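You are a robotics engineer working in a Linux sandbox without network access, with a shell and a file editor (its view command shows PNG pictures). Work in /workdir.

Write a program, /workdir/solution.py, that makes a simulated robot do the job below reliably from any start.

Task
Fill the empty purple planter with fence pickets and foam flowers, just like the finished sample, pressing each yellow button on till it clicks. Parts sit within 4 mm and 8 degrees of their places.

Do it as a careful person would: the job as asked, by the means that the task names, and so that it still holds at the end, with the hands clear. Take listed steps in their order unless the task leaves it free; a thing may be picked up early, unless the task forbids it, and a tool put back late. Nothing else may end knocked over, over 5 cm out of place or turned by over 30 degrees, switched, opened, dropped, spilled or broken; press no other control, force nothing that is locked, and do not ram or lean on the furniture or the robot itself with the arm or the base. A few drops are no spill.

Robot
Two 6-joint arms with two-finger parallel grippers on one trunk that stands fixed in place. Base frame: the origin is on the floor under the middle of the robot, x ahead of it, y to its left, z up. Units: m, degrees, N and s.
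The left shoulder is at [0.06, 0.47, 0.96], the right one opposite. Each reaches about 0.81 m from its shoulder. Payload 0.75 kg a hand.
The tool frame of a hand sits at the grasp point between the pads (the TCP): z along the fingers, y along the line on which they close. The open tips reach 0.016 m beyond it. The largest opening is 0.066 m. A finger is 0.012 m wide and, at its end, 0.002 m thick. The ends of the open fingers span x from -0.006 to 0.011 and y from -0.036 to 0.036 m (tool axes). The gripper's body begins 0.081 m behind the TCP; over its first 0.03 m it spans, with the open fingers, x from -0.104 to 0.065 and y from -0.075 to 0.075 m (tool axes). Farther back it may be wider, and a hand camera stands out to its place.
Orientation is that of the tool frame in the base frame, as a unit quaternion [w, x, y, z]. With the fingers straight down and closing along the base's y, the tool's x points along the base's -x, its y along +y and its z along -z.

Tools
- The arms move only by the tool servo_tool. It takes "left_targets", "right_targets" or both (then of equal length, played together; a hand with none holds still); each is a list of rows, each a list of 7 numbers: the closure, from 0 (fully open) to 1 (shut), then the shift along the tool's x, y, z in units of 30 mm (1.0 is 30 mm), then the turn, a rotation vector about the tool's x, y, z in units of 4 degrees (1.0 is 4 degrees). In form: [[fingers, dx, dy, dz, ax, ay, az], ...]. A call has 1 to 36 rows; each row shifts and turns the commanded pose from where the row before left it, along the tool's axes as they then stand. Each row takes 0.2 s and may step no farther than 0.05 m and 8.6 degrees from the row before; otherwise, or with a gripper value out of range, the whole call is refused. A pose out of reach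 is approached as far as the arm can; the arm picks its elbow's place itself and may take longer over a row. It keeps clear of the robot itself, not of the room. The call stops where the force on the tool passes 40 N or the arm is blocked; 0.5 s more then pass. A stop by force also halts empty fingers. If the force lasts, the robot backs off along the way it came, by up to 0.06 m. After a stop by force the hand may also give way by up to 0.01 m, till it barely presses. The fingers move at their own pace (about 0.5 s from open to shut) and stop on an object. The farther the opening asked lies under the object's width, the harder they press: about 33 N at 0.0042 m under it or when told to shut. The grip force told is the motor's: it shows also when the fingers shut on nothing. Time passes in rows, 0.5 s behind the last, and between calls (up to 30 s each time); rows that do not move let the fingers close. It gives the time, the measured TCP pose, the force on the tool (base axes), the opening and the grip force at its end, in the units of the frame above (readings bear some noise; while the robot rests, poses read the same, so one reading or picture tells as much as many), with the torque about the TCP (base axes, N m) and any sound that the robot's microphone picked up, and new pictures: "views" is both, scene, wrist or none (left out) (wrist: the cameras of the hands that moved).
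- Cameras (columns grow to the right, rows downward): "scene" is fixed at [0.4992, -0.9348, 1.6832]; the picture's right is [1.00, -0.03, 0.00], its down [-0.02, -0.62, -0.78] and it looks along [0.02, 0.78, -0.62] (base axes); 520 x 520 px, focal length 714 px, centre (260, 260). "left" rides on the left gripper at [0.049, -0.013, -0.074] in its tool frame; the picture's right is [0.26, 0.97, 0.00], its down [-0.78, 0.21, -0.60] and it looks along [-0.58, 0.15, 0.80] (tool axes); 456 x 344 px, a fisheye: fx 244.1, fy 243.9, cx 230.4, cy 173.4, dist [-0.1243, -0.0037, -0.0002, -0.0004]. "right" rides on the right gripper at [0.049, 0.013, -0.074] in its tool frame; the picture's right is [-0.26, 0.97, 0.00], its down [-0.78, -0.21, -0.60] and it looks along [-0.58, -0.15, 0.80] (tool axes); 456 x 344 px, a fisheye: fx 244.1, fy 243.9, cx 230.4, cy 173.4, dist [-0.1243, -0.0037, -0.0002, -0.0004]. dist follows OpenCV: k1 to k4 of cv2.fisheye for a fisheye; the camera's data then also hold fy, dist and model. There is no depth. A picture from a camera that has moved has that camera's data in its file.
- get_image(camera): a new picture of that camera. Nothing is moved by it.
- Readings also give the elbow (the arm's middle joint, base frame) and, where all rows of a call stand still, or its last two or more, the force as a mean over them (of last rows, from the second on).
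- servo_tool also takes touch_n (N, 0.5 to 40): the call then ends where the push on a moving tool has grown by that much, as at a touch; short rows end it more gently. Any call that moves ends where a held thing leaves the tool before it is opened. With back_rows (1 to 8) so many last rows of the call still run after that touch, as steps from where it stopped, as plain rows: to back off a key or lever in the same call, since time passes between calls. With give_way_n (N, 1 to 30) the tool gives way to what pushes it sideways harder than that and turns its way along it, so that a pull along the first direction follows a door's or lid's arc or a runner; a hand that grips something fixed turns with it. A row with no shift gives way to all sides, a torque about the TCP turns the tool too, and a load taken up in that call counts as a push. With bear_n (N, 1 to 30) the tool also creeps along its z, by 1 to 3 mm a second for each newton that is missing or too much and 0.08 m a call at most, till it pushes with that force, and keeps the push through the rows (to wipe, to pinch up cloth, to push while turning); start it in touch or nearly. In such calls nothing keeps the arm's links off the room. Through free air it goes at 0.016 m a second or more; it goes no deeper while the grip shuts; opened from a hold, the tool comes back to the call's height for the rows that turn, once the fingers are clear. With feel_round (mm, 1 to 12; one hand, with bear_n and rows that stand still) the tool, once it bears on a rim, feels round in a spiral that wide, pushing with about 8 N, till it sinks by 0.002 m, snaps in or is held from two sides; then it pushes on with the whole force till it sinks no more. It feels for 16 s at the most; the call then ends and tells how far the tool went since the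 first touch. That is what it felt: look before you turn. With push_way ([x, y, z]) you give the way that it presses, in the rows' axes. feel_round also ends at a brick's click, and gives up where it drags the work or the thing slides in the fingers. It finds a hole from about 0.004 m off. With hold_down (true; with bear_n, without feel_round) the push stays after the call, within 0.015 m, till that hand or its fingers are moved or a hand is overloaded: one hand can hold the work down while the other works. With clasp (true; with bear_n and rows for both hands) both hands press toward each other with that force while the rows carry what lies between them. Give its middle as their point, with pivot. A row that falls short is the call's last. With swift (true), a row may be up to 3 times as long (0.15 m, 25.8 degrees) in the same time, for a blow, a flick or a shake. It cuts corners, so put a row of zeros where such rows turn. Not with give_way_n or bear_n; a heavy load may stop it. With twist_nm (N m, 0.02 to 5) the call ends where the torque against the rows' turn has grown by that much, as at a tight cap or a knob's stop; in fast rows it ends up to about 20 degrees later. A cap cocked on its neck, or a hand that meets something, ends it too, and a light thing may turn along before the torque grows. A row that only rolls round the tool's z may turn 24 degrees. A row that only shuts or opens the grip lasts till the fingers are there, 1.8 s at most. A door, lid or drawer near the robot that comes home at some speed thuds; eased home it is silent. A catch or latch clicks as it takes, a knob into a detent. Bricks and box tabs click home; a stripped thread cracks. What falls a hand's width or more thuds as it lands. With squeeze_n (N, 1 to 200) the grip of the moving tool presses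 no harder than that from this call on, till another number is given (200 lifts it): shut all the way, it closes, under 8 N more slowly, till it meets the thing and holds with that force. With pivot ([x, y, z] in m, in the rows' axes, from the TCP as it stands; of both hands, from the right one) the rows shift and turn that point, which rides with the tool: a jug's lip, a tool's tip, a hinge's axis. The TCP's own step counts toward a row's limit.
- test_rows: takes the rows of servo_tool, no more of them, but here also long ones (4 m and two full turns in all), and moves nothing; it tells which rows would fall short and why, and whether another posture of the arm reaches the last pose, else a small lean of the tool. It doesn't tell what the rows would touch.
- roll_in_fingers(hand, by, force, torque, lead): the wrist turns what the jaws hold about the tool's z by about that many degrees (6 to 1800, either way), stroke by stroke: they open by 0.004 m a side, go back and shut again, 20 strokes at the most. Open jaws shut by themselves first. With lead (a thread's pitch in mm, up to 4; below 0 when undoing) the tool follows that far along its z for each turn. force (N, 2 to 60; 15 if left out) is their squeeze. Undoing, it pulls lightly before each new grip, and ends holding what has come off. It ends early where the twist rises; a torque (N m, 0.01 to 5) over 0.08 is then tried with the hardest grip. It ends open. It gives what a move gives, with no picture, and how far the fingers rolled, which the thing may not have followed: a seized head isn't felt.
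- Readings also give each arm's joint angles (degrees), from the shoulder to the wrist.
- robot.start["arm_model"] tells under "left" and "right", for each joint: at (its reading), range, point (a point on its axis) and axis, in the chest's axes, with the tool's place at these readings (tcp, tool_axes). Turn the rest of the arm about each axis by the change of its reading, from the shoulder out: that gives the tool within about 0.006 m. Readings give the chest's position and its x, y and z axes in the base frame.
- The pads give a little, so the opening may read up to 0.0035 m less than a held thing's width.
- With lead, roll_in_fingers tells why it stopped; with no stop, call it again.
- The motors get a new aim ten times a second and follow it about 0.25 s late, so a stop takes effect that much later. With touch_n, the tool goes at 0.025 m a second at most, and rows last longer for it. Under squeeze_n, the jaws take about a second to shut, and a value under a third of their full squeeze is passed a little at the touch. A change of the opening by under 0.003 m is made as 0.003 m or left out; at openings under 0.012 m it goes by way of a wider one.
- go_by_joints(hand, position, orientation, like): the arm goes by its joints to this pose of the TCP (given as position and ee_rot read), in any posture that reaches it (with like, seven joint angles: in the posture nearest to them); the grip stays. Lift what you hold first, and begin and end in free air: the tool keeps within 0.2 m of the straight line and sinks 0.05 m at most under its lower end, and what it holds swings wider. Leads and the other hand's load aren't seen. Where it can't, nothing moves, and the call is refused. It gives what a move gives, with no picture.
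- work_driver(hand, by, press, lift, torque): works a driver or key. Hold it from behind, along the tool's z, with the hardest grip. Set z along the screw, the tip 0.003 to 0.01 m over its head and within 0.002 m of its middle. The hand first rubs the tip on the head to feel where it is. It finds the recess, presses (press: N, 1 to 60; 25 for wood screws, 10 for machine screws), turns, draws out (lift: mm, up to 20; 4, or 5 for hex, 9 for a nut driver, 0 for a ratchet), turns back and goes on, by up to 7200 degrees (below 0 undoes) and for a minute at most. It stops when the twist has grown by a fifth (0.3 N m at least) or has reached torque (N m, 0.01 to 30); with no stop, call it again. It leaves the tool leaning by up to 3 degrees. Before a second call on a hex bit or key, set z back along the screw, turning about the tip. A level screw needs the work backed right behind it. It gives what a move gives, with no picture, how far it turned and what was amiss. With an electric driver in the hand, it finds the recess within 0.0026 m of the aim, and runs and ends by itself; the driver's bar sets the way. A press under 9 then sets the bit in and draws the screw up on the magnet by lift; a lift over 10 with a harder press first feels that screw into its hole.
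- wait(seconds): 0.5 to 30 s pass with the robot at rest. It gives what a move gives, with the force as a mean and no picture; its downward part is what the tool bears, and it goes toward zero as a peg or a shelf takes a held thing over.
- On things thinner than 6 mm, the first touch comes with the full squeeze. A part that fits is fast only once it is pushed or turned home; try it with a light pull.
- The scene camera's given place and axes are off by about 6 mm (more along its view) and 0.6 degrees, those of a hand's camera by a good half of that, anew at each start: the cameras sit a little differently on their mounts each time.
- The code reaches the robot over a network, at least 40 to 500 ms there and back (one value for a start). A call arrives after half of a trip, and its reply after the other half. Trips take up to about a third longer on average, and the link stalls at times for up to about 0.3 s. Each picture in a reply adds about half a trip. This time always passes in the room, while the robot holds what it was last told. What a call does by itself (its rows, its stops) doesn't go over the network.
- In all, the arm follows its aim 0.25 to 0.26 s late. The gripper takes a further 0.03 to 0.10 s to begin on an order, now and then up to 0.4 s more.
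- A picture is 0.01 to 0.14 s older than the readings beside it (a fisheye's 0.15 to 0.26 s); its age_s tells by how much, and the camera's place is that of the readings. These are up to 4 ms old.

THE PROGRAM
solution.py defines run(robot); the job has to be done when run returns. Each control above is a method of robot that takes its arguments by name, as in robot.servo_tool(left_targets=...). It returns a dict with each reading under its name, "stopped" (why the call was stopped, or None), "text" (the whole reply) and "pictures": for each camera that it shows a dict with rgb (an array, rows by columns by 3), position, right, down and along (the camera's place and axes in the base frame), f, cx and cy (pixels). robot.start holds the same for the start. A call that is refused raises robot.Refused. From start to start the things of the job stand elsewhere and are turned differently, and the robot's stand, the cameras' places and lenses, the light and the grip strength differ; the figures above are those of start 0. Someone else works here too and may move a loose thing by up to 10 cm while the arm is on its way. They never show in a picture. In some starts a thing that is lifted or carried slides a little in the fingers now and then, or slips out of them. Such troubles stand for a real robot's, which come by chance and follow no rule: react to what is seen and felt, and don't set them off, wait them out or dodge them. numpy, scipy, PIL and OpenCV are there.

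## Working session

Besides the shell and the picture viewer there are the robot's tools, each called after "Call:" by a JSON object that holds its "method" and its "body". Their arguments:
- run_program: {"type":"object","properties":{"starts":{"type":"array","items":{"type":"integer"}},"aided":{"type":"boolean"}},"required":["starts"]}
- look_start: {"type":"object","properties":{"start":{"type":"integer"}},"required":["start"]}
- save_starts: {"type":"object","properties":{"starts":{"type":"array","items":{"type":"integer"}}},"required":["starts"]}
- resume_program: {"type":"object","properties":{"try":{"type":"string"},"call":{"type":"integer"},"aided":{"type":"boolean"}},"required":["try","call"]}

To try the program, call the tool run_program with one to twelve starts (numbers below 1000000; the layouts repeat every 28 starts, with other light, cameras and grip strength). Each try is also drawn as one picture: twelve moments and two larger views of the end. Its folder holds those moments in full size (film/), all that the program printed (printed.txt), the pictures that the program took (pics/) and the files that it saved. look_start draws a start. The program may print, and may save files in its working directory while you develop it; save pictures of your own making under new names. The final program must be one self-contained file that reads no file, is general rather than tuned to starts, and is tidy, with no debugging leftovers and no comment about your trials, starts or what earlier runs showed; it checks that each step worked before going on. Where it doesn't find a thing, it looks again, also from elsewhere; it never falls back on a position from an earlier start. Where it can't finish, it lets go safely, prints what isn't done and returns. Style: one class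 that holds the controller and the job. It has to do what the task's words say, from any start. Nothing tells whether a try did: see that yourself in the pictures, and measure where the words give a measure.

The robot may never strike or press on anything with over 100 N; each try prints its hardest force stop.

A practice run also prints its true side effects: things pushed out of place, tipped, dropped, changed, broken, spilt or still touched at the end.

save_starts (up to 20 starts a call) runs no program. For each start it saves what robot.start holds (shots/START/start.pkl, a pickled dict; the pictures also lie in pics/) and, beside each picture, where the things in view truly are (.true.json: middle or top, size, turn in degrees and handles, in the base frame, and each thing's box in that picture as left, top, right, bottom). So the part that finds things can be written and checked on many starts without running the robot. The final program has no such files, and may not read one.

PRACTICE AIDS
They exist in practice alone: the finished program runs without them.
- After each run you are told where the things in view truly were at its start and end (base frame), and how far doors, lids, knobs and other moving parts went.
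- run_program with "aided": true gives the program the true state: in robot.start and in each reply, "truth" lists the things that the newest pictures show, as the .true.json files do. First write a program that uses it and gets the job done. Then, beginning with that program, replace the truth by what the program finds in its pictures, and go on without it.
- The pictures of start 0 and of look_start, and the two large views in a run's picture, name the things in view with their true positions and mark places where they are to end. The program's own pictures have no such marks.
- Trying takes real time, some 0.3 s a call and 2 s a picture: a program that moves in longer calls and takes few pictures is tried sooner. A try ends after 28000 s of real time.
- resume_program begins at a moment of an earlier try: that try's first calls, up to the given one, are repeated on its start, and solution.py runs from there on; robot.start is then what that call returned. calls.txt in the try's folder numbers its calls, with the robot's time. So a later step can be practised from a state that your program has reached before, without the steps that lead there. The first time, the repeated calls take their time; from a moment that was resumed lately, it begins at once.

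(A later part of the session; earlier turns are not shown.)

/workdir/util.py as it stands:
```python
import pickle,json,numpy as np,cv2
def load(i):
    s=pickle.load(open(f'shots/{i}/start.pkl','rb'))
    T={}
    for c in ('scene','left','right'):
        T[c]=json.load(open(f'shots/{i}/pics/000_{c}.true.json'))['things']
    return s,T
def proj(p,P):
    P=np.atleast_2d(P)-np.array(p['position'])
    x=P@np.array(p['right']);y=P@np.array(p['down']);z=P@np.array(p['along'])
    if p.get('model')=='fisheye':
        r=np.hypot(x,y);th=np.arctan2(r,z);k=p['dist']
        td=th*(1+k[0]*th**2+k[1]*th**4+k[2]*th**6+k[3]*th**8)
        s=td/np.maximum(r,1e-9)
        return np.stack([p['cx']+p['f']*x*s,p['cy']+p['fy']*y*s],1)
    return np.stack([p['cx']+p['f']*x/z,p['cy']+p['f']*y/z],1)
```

View /workdir/v/samples.png

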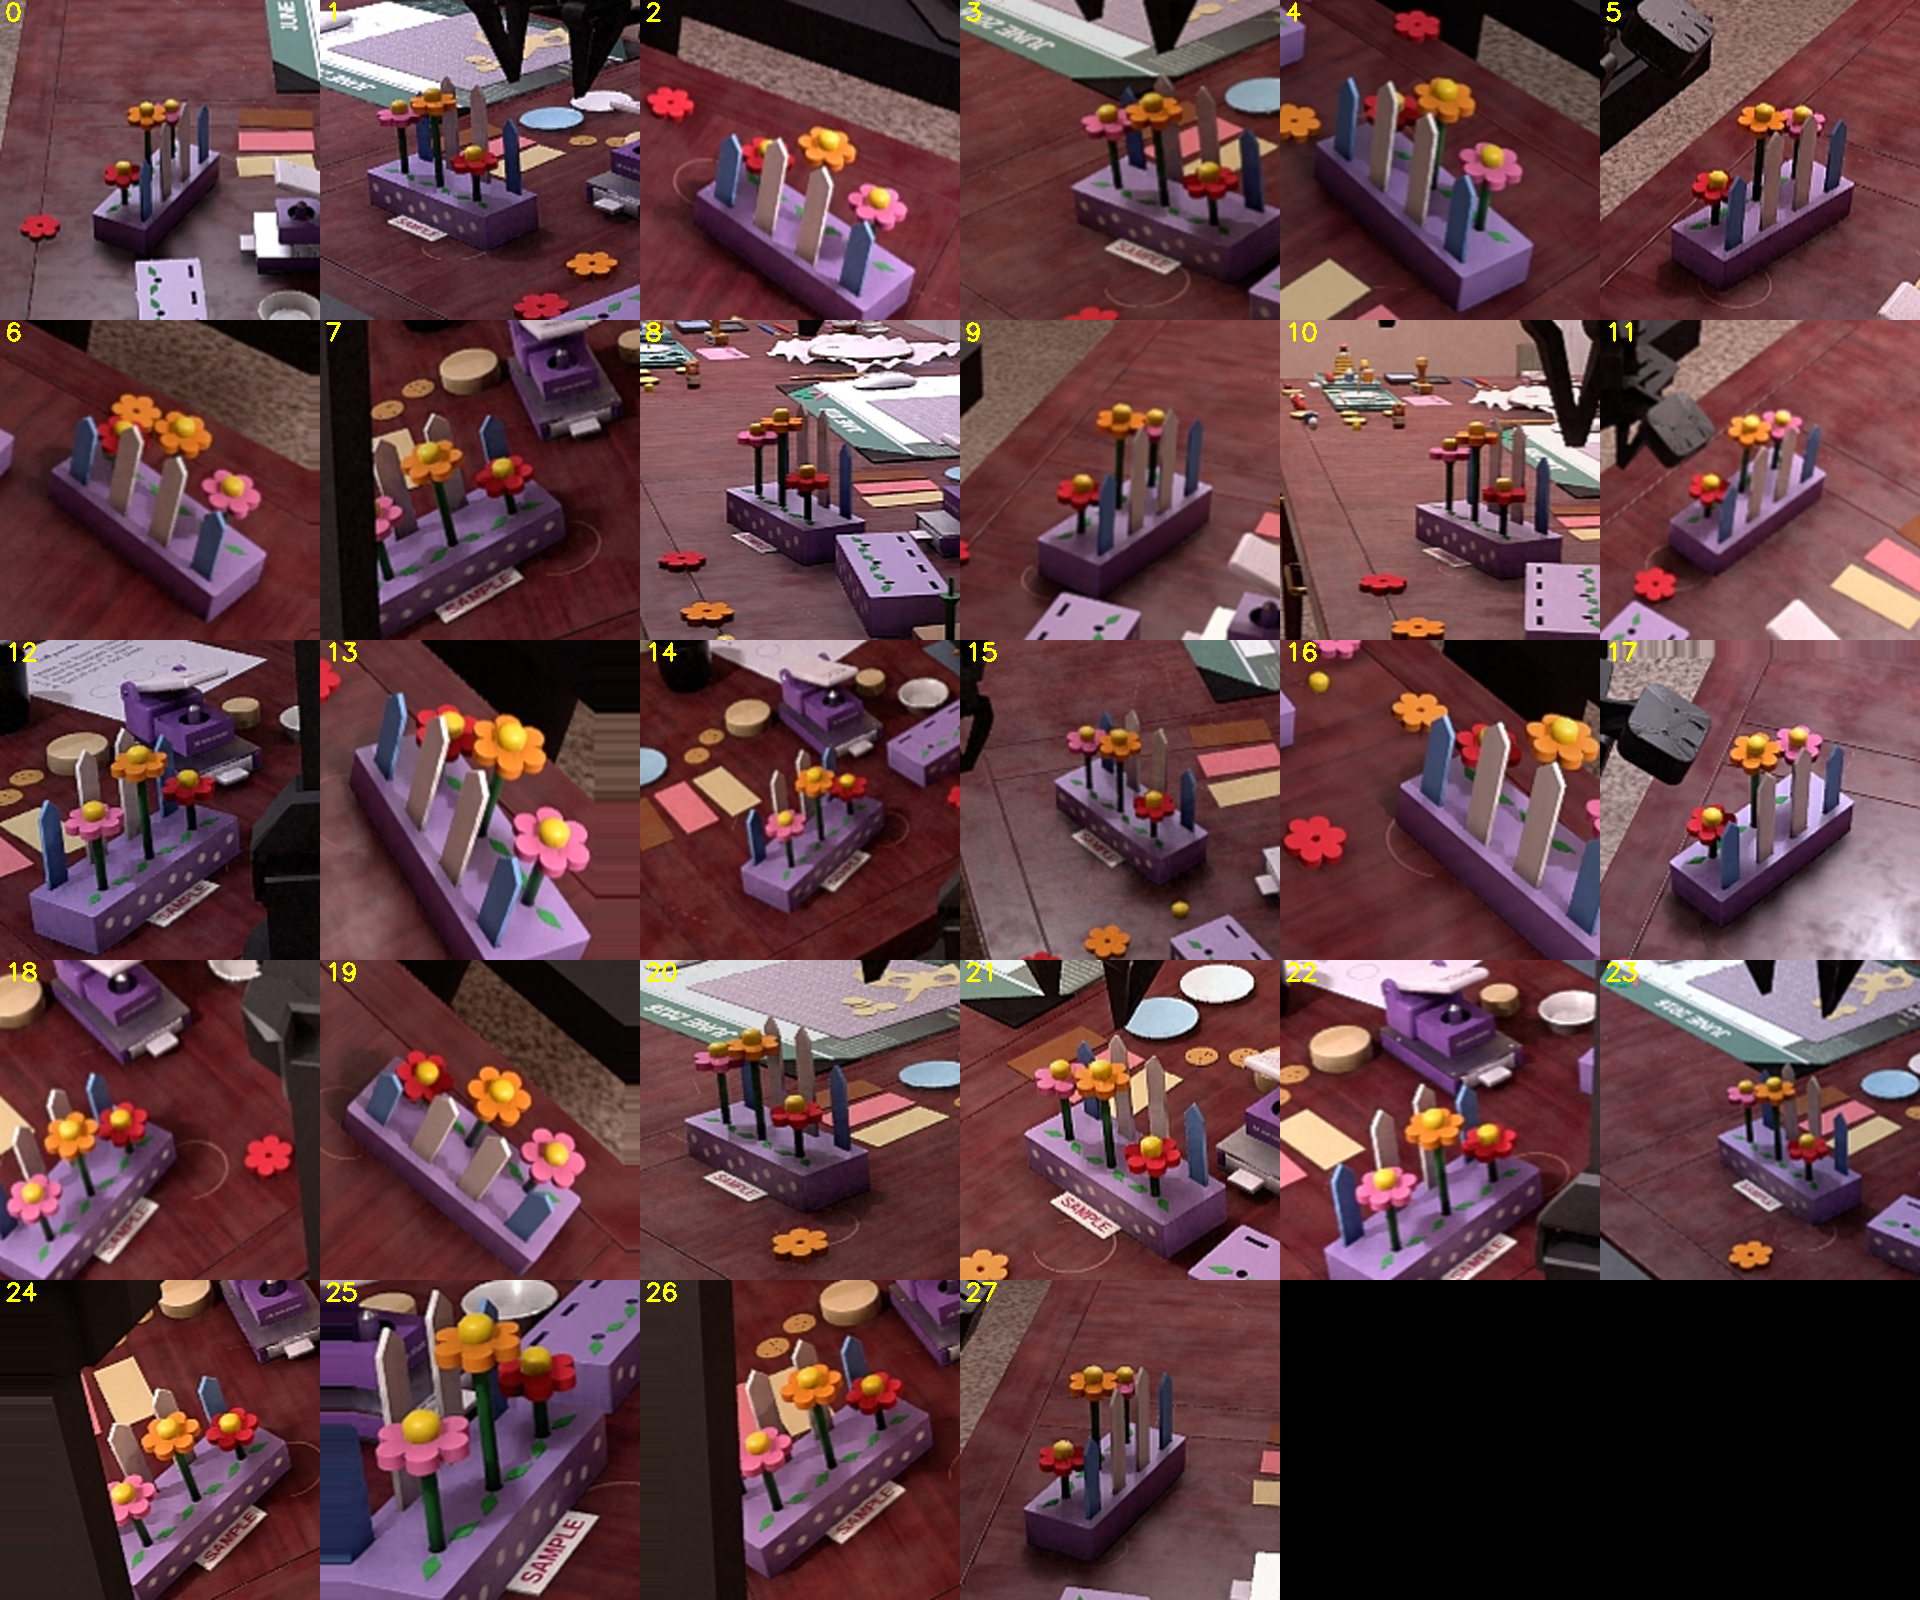

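View /workdir/v/sc6.png

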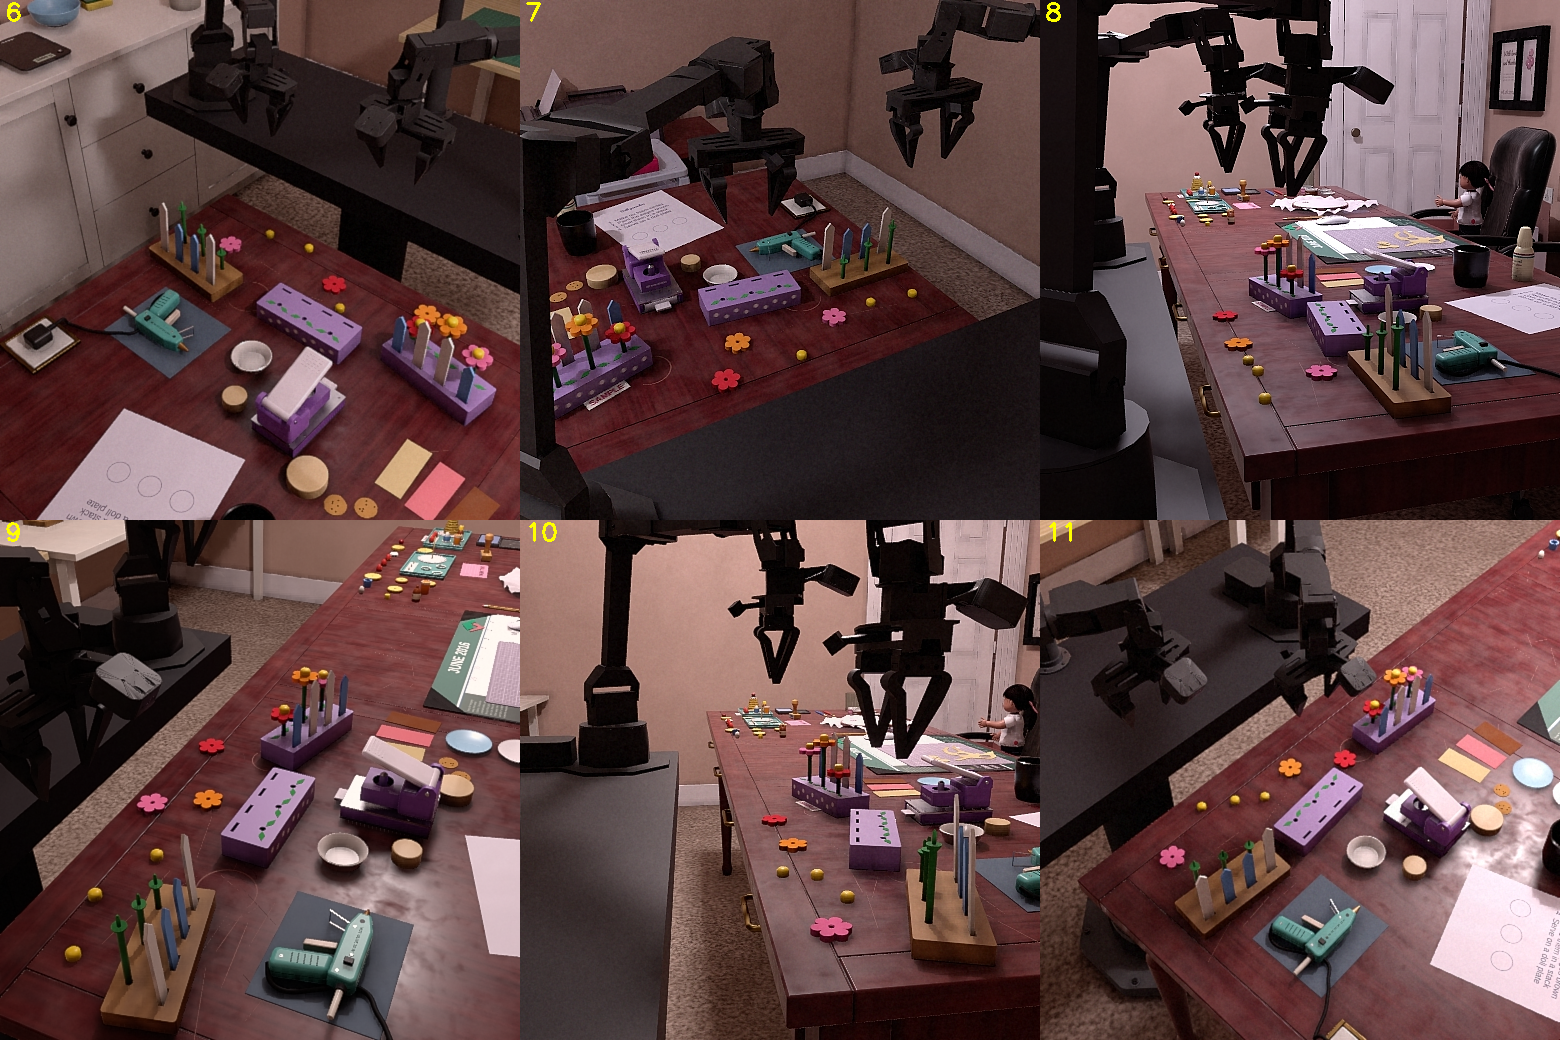

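```bash
cd /workdir; python3 -c "
from util import *
ims=[]
for i in [1,2,5,9,17,19]:
    s,T=load(i)
    ims.append(np.hstack([s['pictures'][c]['rgb'][...,::-1] for c in ('left','right')]))
cv2.imwrite('v/hands.png',np.vstack([np.hstack(ims[i:i+2]) for i in range(0,6,2)]))
"
```

```text
(no output)
```

View /workdir/v/hands.png

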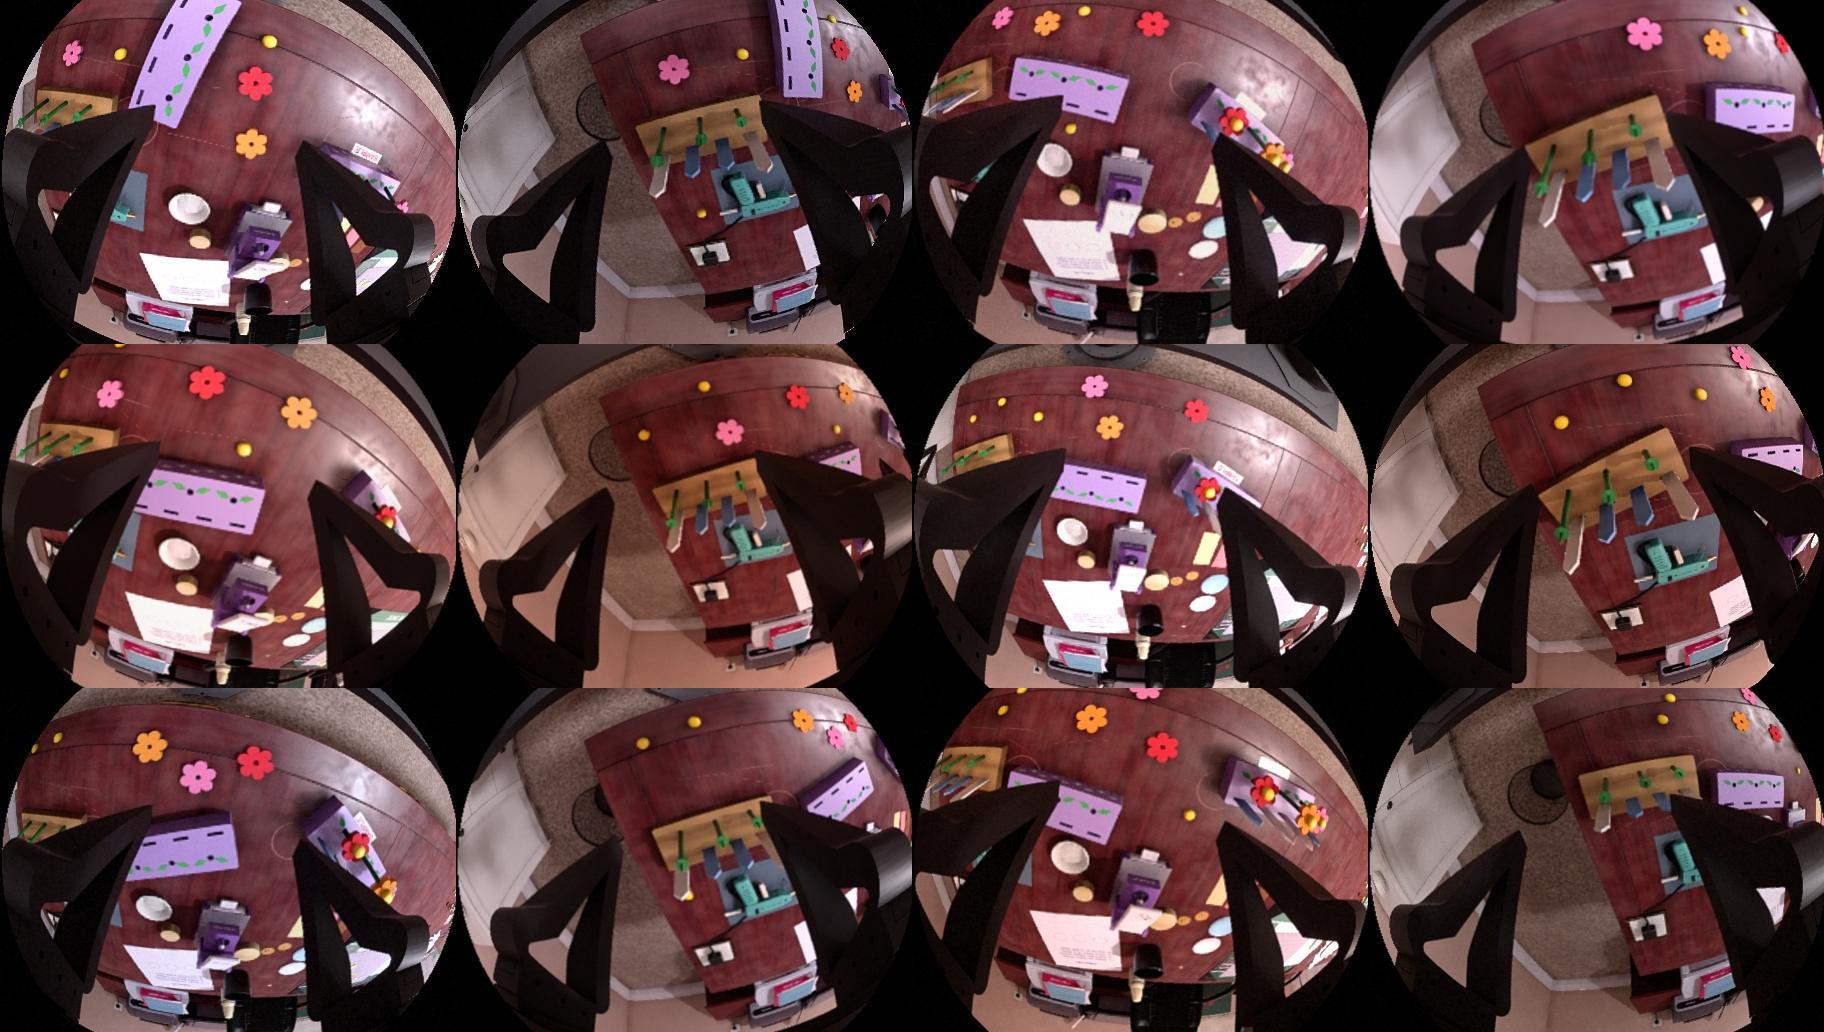

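Call:
{"method": "look_start", "body": {"start": 17}}

```text
t: 0.0
left_position: [0.3328, 0.1198, 0.983]
left_ee_rot: [-0.004, 0.001, 1.0, 0.006]
left_force: [0.0, -0.4, 0.0]
left_wrist_torque: [-0.04, -0.01, 0.01]
left_opening: 0.0659
left_finger_force: 0.0
left_joint angles: [52.1, 18.1, 0.0, 80.3, 0.0, 82.4, 51.9]
left_elbow: [0.1519, 0.3518, 1.2269]
right_position: [0.3705, -0.1942, 1.0289]
right_ee_rot: [-0.004, -0.001, 1.0, -0.005]
right_force: [-0.7, 0.4, 0.2]
right_wrist_torque: [0.01, -0.05, -0.01]
right_opening: 0.0659
right_finger_force: 0.0
right_joint angles: [41.6, 11.5, 0.0, 81.1, 0.0, 88.2, 41.5]
right_elbow: [0.1479, -0.3909, 1.2419]
chest position: [-0.0001, 0.0, 0.9602]
chest axes: [[1.0, 0.0, 0.0], [0.0, 1.0, 0.0], [0.0, 0.0, 1.0]]
pictures: runs/003_start17/pics/000_scene.png, runs/003_start17/pics/000_right.png, runs/003_start17/pics/000_left.png
```

View /workdir/runs/003_start17/pics/000_scene.png

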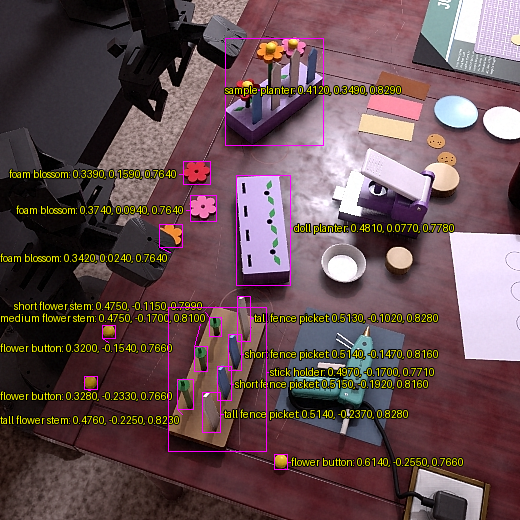

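```bash
cd /workdir; python3 -c "
from util import *
ims=[]
for i,name in [(25,'doll planter'),(10,'stick holder'),(13,'doll planter'),(9,'stick holder'),(27,'stick holder'),(3,'stick holder')]:
    s,T=load(i)
    allt=T['scene']+T['left']+T['right']
    c=np.array([t for t in allt if name in t['name']][0]['centre'])+[0,0,0.04]
    cx,cy=proj(s['pictures']['scene'],c)[0]
    im=cv2.getRectSubPix(s['pictures']['scene']['rgb'][...,::-1].copy(),(190,190),(float(np.clip(cx,0,519)),float(np.clip(cy,0,519))))
    im=cv2.resize(im,(600,600),interpolation=cv2.INTER_CUBIC)
    ims.append(im)
cv2.imwrite('v/a.png',np.vstack([np.hstack(ims[i:i+3]) for i in range(0,6,3)]))
"
python3 -c "
from util import *
for i in range(28):
    s,T=load(i)
    allt=T['scene']+T['left']+T['right']
    h=[t for t in allt if t['name']=='stick holder']
    if not h: continue
    h=h[0];a=np.radians(h['yaw']);R=np.array([[np.cos(a),np.sin(a)],[-np.sin(a),np.cos(a)]])
    out=[]
    for t in T['scene']:
        if 'picket' in t['name'] or 'stem' in t['name']:
            q=R@(np.array(t['centre'][:2])-h['centre'][:2])*1000
            out.append((t['name'].split()[0][:2]+t['name'].split()[-1][0],int(round(q[0])),int(round(q[1])),t['tilt'],int(t['yaw']-h['yaw'])))
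    print(i,sorted(out,key=lambda o:(o[0][-1],o[1])))
"
```

```text
0 [('tap', -67, 17, 4, 0), ('shp', -22, 17, 4, 0), ('shp', 23, 17, 4, 0), ('tap', 68, 16, 4, 0), ('shs', -55, -22, 0, 0), ('mes', 1, -22, 0, 0), ('tas', 55, -22, 0, 0)]
1 [('tap', -67, 16, 4, 0), ('shp', -22, 17, 4, 0), ('shp', 23, 17, 4, 0), ('tap', 68, 16, 4, 0), ('shs', -55, -22, 0, 0), ('mes', 0, -22, 0, 0), ('tas', 55, -22, 0, 0)]
2 [('tap', -67, 17, 4, 0), ('shp', -23, 16, 4, 0), ('shp', 22, 16, 4, 0), ('tap', 68, 16, 4, 0), ('shs', -56, -21, 0, 0), ('mes', 0, -22, 0, 0), ('tas', 54, -23, 0, 0)]
3 [('tap', -67, 16, 4, 0), ('shp', -22, 17, 4, 0), ('shp', 23, 17, 4, 0), ('tap', 68, 16, 4, 0), ('shs', -54, -22, 0, 0), ('mes', 1, -22, 0, 0), ('tas', 56, -22, 0, 0)]
4 [('tap', -68, 16, 4, 0), ('shp', -22, 17, 4, 0), ('shp', 22, 17, 4, 0), ('tap', 67, 16, 4, 0), ('shs', -55, -21, 0, 0), ('mes', 0, -22, 0, 0), ('tas', 55, -22, 0, 0)]
6 [('tap', -68, 15, 4, 0), ('shp', -22, 16, 4, 0), ('shp', 23, 17, 4, 0), ('tap', 67, 16, 4, 0), ('shs', -55, -23, 0, 0), ('mes', 0, -22, 0, 0), ('tas', 55, -22, 0, 0)]
7 [('tap', -68, 16, 4, 0), ('shp', -23, 16, 4, 0), ('shp', 22, 17, 4, 0), ('tap', 67, 16, 4, 0), ('shs', -55, -22, 0, 0), ('mes', 0, -22, 0, 0), ('tas', 55, -22, 0, 0)]
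8 [('tap', -68, 16, 4, 0), ('shp', -23, 17, 4, 0), ('shp', 22, 17, 4, 0), ('tap', 67, 16, 4, 0), ('shs', -55, -22, 0, 0), ('mes', 0, -22, 0, 0), ('tas', 55, -22, 0, 0)]
9 [('tap', -67, 16, 4, 0), ('shp', -23, 17, 4, 0), ('shp', 22, 16, 4, 0), ('tap', 67, 16, 4, 0), ('shs', -54, -22, 0, 0), ('mes', 0, -23, 0, 0), ('tas', 55, -22, 0, 0)]
10 [('tap', -68, 16, 4, 0), ('shp', -23, 17, 4, 0), ('shp', 22, 17, 4, 0), ('tap', 67, 17, 4, 0), ('shs', -55, -22, 0, 0), ('mes', 0, -21, 0, 0), ('tas', 55, -21, 0, 0)]
12 [('tap', -67, 17, 4, 0), ('shp', -22, 17, 4, 0), ('shp', 23, 17, 4, 0), ('tap', 68, 16, 4, 0), ('shs', -55, -22, 0, 0), ('mes', 0, -21, 0, 0), ('tas', 55, -22, 0, 0)]
14 [('tap', -67, 16, 4, 0), ('shp', -22, 17, 4, 0), ('shp', 23, 17, 4, 0), ('tap', 68, 16, 4, 0), ('shs', -55, -22, 0, 0), ('mes', 0, -22, 0, 0), ('tas', 55, -22, 0, 0)]
16 [('tap', -67, 16, 4, 0), ('shp', -22, 17, 4, 0), ('shp', 23, 17, 4, 0), ('tap', 68, 16, 4, 0), ('shs', -54, -22, 0, 0), ('mes', 1, -22, 0, 0), ('tas', 56, -22, 0, 0)]
17 [('tap', -68, 17, 4, 0), ('shp', -23, 17, 4, 0), ('shp', 22, 18, 4, 0), ('tap', 67, 16, 4, 0), ('shs', -55, -21, 0, 0), ('mes', 0, -22, 0, 0), ('tas', 55, -22, 0, 0)]
18 [('tap', -67, 16, 4, 0), ('shp', -22, 17, 4, 0), ('shp', 23, 17, 4, 0), ('tap', 67, 15, 4, 0), ('shs', -55, -22, 0, 0), ('mes', 0, -22, 0, 0), ('tas', 55, -22, 0, 0)]
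19 [('tap', -67, 16, 4, 0), ('shp', -22, 17, 4, 0), ('shp', 23, 16, 4, 0), ('tap', 68, 16, 4, 0), ('shs', -55, -22, 0, 0), ('mes', 0, -22, 0, 0), ('tas', 55, -22, 0, 0)]
20 [('tap', -67, 16, 4, 0), ('shp', -22, 16, 4, 0), ('shp', 23, 17, 4, 0), ('tap', 68, 16, 4, 0), ('shs', -54, -22, 0, 0), ('mes', 1, -22, 0, 0), ('tas', 56, -22, 0, 0)]
21 [('tap', -68, 16, 4, 0), ('shp', -23, 17, 4, 0), ('shp', 22, 17, 4, 0), ('tap', 67, 16, 4, 0), ('shs', -55, -22, 0, 0), ('mes', -1, -22, 0, 0), ('tas', 55, -21, 0, 0)]
22 [('tap', -68, 17, 4, 0), ('shp', -23, 18, 4, 0), ('shp', 22, 16, 4, 0), ('tap', 67, 16, 4, 0), ('shs', -56, -22, 0, 0), ('mes', -1, -22, 0, 0), ('tas', 54, -22, 0, 0)]
23 [('tap', -68, 16, 4, 0), ('shp', -23, 17, 4, 0), ('shp', 22, 18, 4, 0), ('tap', 67, 17, 4, 0), ('shs', -55, -22, 0, 0), ('mes', 0, -22, 0, 0), ('tas', 55, -21, 0, 0)]
24 [('tap', -68, 16, 4, 0), ('shp', -23, 16, 4, 0), ('shp', 22, 17, 4, 0), ('tap', 67, 17, 4, 0), ('shs', -56, -22, 0, 0), ('mes', 0, -22, 0, 0), ('tas', 55, -21, 0, 0)]
25 [('tap', -68, 17, 4, 0), ('shp', -22, 17, 4, 0), ('shp', 23, 17, 4, 0), ('tap', 68, 16, 4, 0), ('shs', -55, -21, 0, 0), ('mes', 0, -22, 0, 0), ('tas', 55, -22, 0, 0)]
27 [('tap', -67, 16, 4, 0), ('shp', -22, 17, 4, 0), ('shp', 23, 18, 4, 0), ('tap', 67, 17, 4, 0), ('shs', -55, -22, 0, 0), ('mes', 1, -22, 0, 0), ('tas', 56, -21, 0, 0)]
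```

View /workdir/v/a.png

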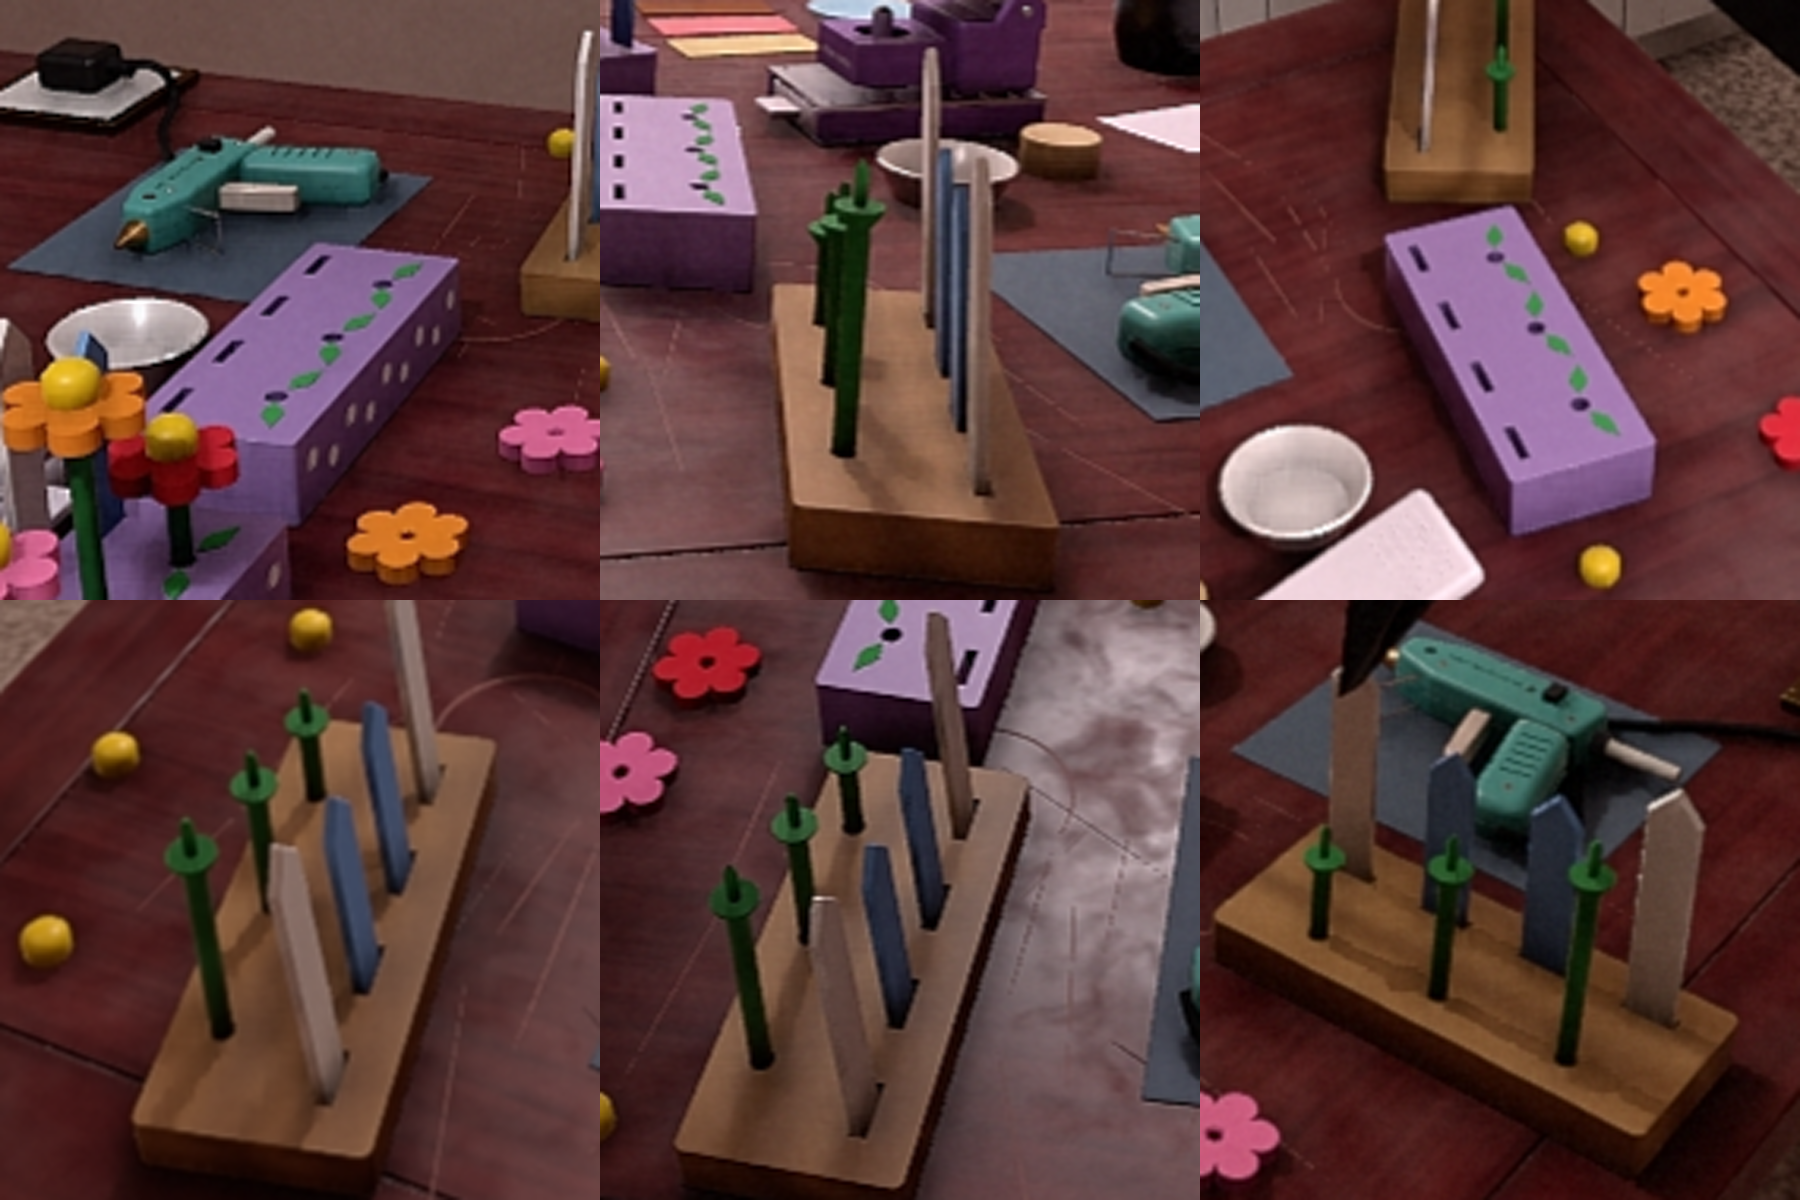

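```bash
cd /workdir; python3 -c "
from util import *
S={'L':np.array([0.06,0.47]),'R':np.array([0.06,-0.47])}
for i in range(28):
    s,T=load(i)
    allt=T['scene']
    p=[t for t in allt if t['name']=='doll planter'][0]
    a=np.radians(p['yaw']);R=np.array([[np.cos(a),-np.sin(a)],[np.sin(a),np.cos(a)]])
    sl=np.array([[x,0.02] for x in(-.0675,-.0225,.0225,.0675)])@R.T+p['centre'][:2]
    ho=np.array([[x,-0.016] for x in(-.055,0,.055)])@R.T+p['centre'][:2]
    st=np.array([t['centre'][:2] for t in allt if 'picket' in t['name'] or 'stem' in t['name']])
    f=lambda P,k:' '.join('%3d'%(100*np.linalg.norm(q-S[k])+.5) for q in P)
    best=max(min(np.linalg.norm(q-S[k]) for k in S) for q in np.vstack([sl,ho]))
    print('%2d yaw%5d|slotL'%(i,p['yaw']),f(sl,'L'),'|slotR',f(sl,'R'),'|stickL %.2f-%.2f R %.2f-%.2f'%tuple(g(np.linalg.norm(st-S[k],axis=1)) for k in 'LR' for g in (min,max)),'worst-best %.2f'%best)
s,T=load(0)
m=s['arm_model']['left'];P=np.array(m['point']);print(np.linalg.norm(np.diff(P,axis=0),axis=1),np.linalg.norm(P[-1]-m['tcp']))
for i in range(0,28,5):
    s,T=load(i);m=s['arm_model']['left'];P=np.array(m['point']);print(P[:2].tolist(),np.linalg.norm(np.diff(P,axis=0),axis=1).round(4),np.linalg.norm(P[-1]-m['tcp']).round(4), np.array(m['tcp'])+s['chest position']-s['left_position'])
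"
```

```text
 0 yaw  -87|slotL  52  55  58  61 |slotR  81  78  74  71 |stickL 0.65-0.78 R 0.53-0.63 worst-best 0.61
 1 yaw  171|slotL  57  54  51  48 |slotR  59  57  55  54 |stickL 0.66-0.79 R 0.46-0.57 worst-best 0.57
 2 yaw  -96|slotL  49  52  54  57 |slotR  76  72  68  64 |stickL 0.66-0.79 R 0.45-0.55 worst-best 0.57
 3 yaw  -80|slotL  50  53  56  60 |slotR  76  73  70  67 |stickL 0.68-0.80 R 0.46-0.57 worst-best 0.60
 4 yaw  -95|slotL  48  51  54  57 |slotR  71  67  63  59 |stickL 0.67-0.80 R 0.47-0.57 worst-best 0.57
 5 yaw  -79|slotL  51  54  58  61 |slotR  75  72  69  66 |stickL 0.66-0.79 R 0.47-0.57 worst-best 0.61
 6 yaw   91|slotL  55  52  50  47 |slotR  71  75  79  82 |stickL 0.66-0.78 R 0.54-0.65 worst-best 0.57
 7 yaw  -96|slotL  55  57  60  63 |slotR  76  72  68  65 |stickL 0.69-0.81 R 0.46-0.57 worst-best 0.63
 8 yaw  -96|slotL  52  55  58  61 |slotR  75  71  67  64 |stickL 0.67-0.79 R 0.48-0.59 worst-best 0.61
 9 yaw   88|slotL  54  51  48  46 |slotR  66  70  73  77 |stickL 0.65-0.78 R 0.46-0.55 worst-best 0.56
10 yaw   74|slotL  54  52  50  48 |slotR  67  71  76  80 |stickL 0.66-0.76 R 0.50-0.63 worst-best 0.56
11 yaw  -86|slotL  49  52  55  59 |slotR  77  74  70  67 |stickL 0.63-0.75 R 0.48-0.60 worst-best 0.59
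12 yaw  -90|slotL  50  52  56  59 |slotR  75  72  68  64 |stickL 0.65-0.78 R 0.48-0.58 worst-best 0.59
13 yaw  -99|slotL  59  62  65  68 |slotR  66  62  59  55 |stickL 0.71-0.82 R 0.31-0.44 worst-best 0.62
14 yaw  -82|slotL  52  54  57  60 |slotR  86  82  79  76 |stickL 0.67-0.79 R 0.54-0.64 worst-best 0.60
15 yaw  -74|slotL  58  62  66  70 |slotR  73  70  68  66 |stickL 0.74-0.86 R 0.46-0.55 worst-best 0.66
16 yaw  -95|slotL  53  56  59  62 |slotR  73  69  66  62 |stickL 0.68-0.80 R 0.47-0.57 worst-best 0.62
17 yaw  112|slotL  63  59  55  51 |slotR  64  66  69  71 |stickL 0.72-0.84 R 0.48-0.58 worst-best 0.63
18 yaw -178|slotL  51  48  45  42 |slotR  72  69  67  65 |stickL 0.59-0.71 R 0.54-0.65 worst-best 0.51
19 yaw  -96|slotL  62  64  67  71 |slotR  67  63  60  57 |stickL 0.74-0.87 R 0.38-0.49 worst-best 0.63
20 yaw   88|slotL  60  56  53  50 |slotR  62  66  69  73 |stickL 0.67-0.79 R 0.48-0.58 worst-best 0.61
21 yaw  -87|slotL  50  53  56  60 |slotR  74  70  67  63 |stickL 0.65-0.77 R 0.47-0.58 worst-best 0.60
22 yaw  -73|slotL  51  54  58  62 |slotR  74  71  69  66 |stickL 0.65-0.77 R 0.46-0.58 worst-best 0.62
23 yaw  -78|slotL  48  52  55  59 |slotR  80  77  74  71 |stickL 0.58-0.70 R 0.43-0.55 worst-best 0.59
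24 yaw  -94|slotL  52  55  57  60 |slotR  79  76  72  68 |stickL 0.65-0.77 R 0.48-0.59 worst-best 0.60
25 yaw  -88|slotL  52  55  58  61 |slotR  78  75  71  68 |stickL 0.61-0.73 R 0.45-0.56 worst-best 0.61
26 yaw  -91|slotL  60  63  66  69 |slotR  70  66  63  60 |stickL 0.75-0.88 R 0.43-0.52 worst-best 0.63
27 yaw  -94|slotL  52  55  58  62 |slotR  70  66  62  59 |stickL 0.67-0.79 R 0.43-0.54 worst-best 0.59
[0.048      0.         0.30580402 0.20005334 0.09995854 0.10470621] 0.09500615769517258
[[0.06, 0.47, -0.048], [0.06, 0.47, 0.0]] [0.048  0.     0.3058 0.2001 0.1    0.1047] 0.095 [1.e-04 1.e-04 1.e-04]
[[0.06, 0.47, -0.048], [0.06, 0.47, 0.0]] [0.048  0.     0.3058 0.2    0.1    0.1047] 0.095 [-1.e-04  1.e-04  2.e-04]
[[0.06, 0.47, -0.048], [0.06, 0.47, 0.0]] [0.048  0.     0.3059 0.2    0.1    0.1048] 0.0949 [ 0.e+00  2.e-04 -1.e-04]
[[0.06, 0.47, -0.0481], [0.06, 0.47, 0.0]] [0.0481 0.     0.3059 0.1999 0.1001 0.1047] 0.095 [ 2.e-04 -1.e-04  1.e-04]
[[0.06, 0.47, -0.048], [0.06, 0.47, 0.0]] [0.048  0.     0.3059 0.2    0.1    0.1047] 0.095 [-3.e-04 -1.e-04 -1.e-04]
[[0.06, 0.47, -0.0481], [0.06, 0.47, 0.0]] [0.0481 0.     0.3059 0.2    0.1    0.1047] 0.095 [ 0.      0.0001 -0.0003]
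```

```bash
cd /workdir; mkdir -p exp; cat > exp/base.py <<'EOF'
import numpy as np, cv2, pickle, time, os
from scipy.spatial.transform import Rotation as Rot
np.set_printoptions(precision=4,suppress=True,linewidth=200)
def qR(q): return Rot.from_quat([q[1],q[2],q[3],q[0]]).as_matrix()
def rv(R): return Rot.from_matrix(R).as_rotvec()
def ex(v): return Rot.from_rotvec(v).as_matrix()
DOWN=np.diag([-1.,1,-1])
def orient(yaw,tilt=0):
    # yaw: heading (deg) of the tool's -x; tilt: lean of z toward that heading
    return ex([0,0,np.radians(yaw)])@ex([0,-np.radians(tilt),0])@DOWN
class B:
    def __init__(s,robot):
        s.r=robot; s.last=robot.start; s.log=[]
        s.cmd={h:[np.array(s.last[h+'_position']),qR(s.last[h+'_ee_rot'])] for h in('left','right')}
        s.g={h:0. for h in s.cmd}
        s.truth={}
        s.keep(robot.start,'start')
    def keep(s,o,tag):
        s.last=o
        d=dict(o); d['tag']=tag; d['cmd']={h:[c[0].copy(),c[1].copy()] for h,c in s.cmd.items()}
        s.log.append(d); return o
    def pose(s,h): return np.array(s.last[h+'_position']),qR(s.last[h+'_ee_rot'])
    def rows(s,h,p,R,n=None,g=None,step=0.03,ang=7):
        p0,R0=s.cmd[h]; p=np.array(p,float)
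        w=rv(R0.T@R)
        if n is None: n=int(max(1,np.ceil(np.linalg.norm(p-p0)/step),np.ceil(np.degrees(np.linalg.norm(w))/ang)))
        if g is not None: s.g[h]=g
        out=[];Rk=R0
        for k in range(n):
            out.append([s.g[h],*(Rk.T@(p-p0)/n/0.03),*(np.degrees(w)/n/4)])
            Rk=Rk@ex(w/n)
        s.cmd[h]=[p,R]
        return [[float(x) for x in r] for r in out]
    def move(s,h,p,R=None,n=None,g=None,tag='',hold=0,views='none',step=0.03,**kw):
        if R is None: R=s.cmd[h][1]
        rows=s.rows(h,p,R,n,g,step)+[[s.g[h]]+[0.]*6]*hold
        while len(rows)>36:
            s.r.servo_tool(**{h+'_targets':rows[:36]},views='none'); rows=rows[36:]
        o=s.r.servo_tool(**{h+'_targets':rows},views=views,**kw)
        s.keep(o,tag)
        pm,Rm=s.pose(h)
        print(tag,h,'t',o['t'],'err mm',((pm-p)*1000).round(1),'deg',np.degrees(rv(Rm@R.T)).round(2),'F',o[h+'_force'],'open',o[h+'_opening'],o['stopped'] or '')
        return o
    def pic(s,c,tag=''):
        o=s.r.get_image(camera=c)
        d=dict(s.last); d.update(o); s.keep(d,tag); return o
    def save(s):
        pickle.dump(s.log,open('log.pkl','wb'))
EOF
cat > exp/e1.py <<'EOF'
def run(robot):
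    b=B(robot)
    print(os.getcwd(), os.path.exists('/workdir/util.py'))
    T=robot.start['truth']; print(type(T), T if not isinstance(T,list) else T[0])
    pl=np.array([0.437,0.104,0.796]); ho=np.array([0.454,-0.124,0.782])
    h='left'
    for k in range(2): o=b.move(h,b.cmd[h][0],tag='zero')
    print(o['text'])
    b.move(h,pl+[0,0,0.15],orient(-20),tag='over',hold=2)
    o=b.pic('left','p1'); print(o.keys()); print(o['text'])
    b.move(h,pl+[0,0,0.08],orient(0),tag='low',hold=2); b.pic('left','p2')
    b.move(h,pl+[0,0,0.03],orient(0),tag='low',hold=2); b.pic('left','p3')
    b.move(h,b.cmd[h][0],g=1,tag='shut',hold=4); b.pic('left','p4')
    p=b.cmd[h][0].copy()
    for ax in range(3):
        for d in (1,1,1,1,1,1,-1,-1,-1,-1,-1,-1,-1,-1,1,1):
            p=p.copy();p[ax]+=d*0.001
            b.move(h,p,tag='step%d %d'%(ax,d)); print('      ',b.pose(h)[0])
    b.move(h,pl+[-0.05,0.1,0.25],orient(-20),tag='away',g=0)
    h='right'
    b.move(h,ho+[0,0,0.2],orient(0),tag='over',hold=2); b.pic(h,'h1')
    b.move(h,ho+[-0.02,0,0.14],orient(0),tag='over',hold=2); b.pic(h,'h2')
    b.move(h,ho+[-0.07,0,0.12],orient(0,30),tag='over',hold=2); b.pic(h,'h3')
    b.move(h,ho+[-0.07,0,0.10],orient(0,45),tag='over',hold=2); b.pic(h,'h4')
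    b.pic('scene','s')
    b.save()
EOF
cat exp/base.py exp/e1.py > solution.py
```

```text
(no output)
```

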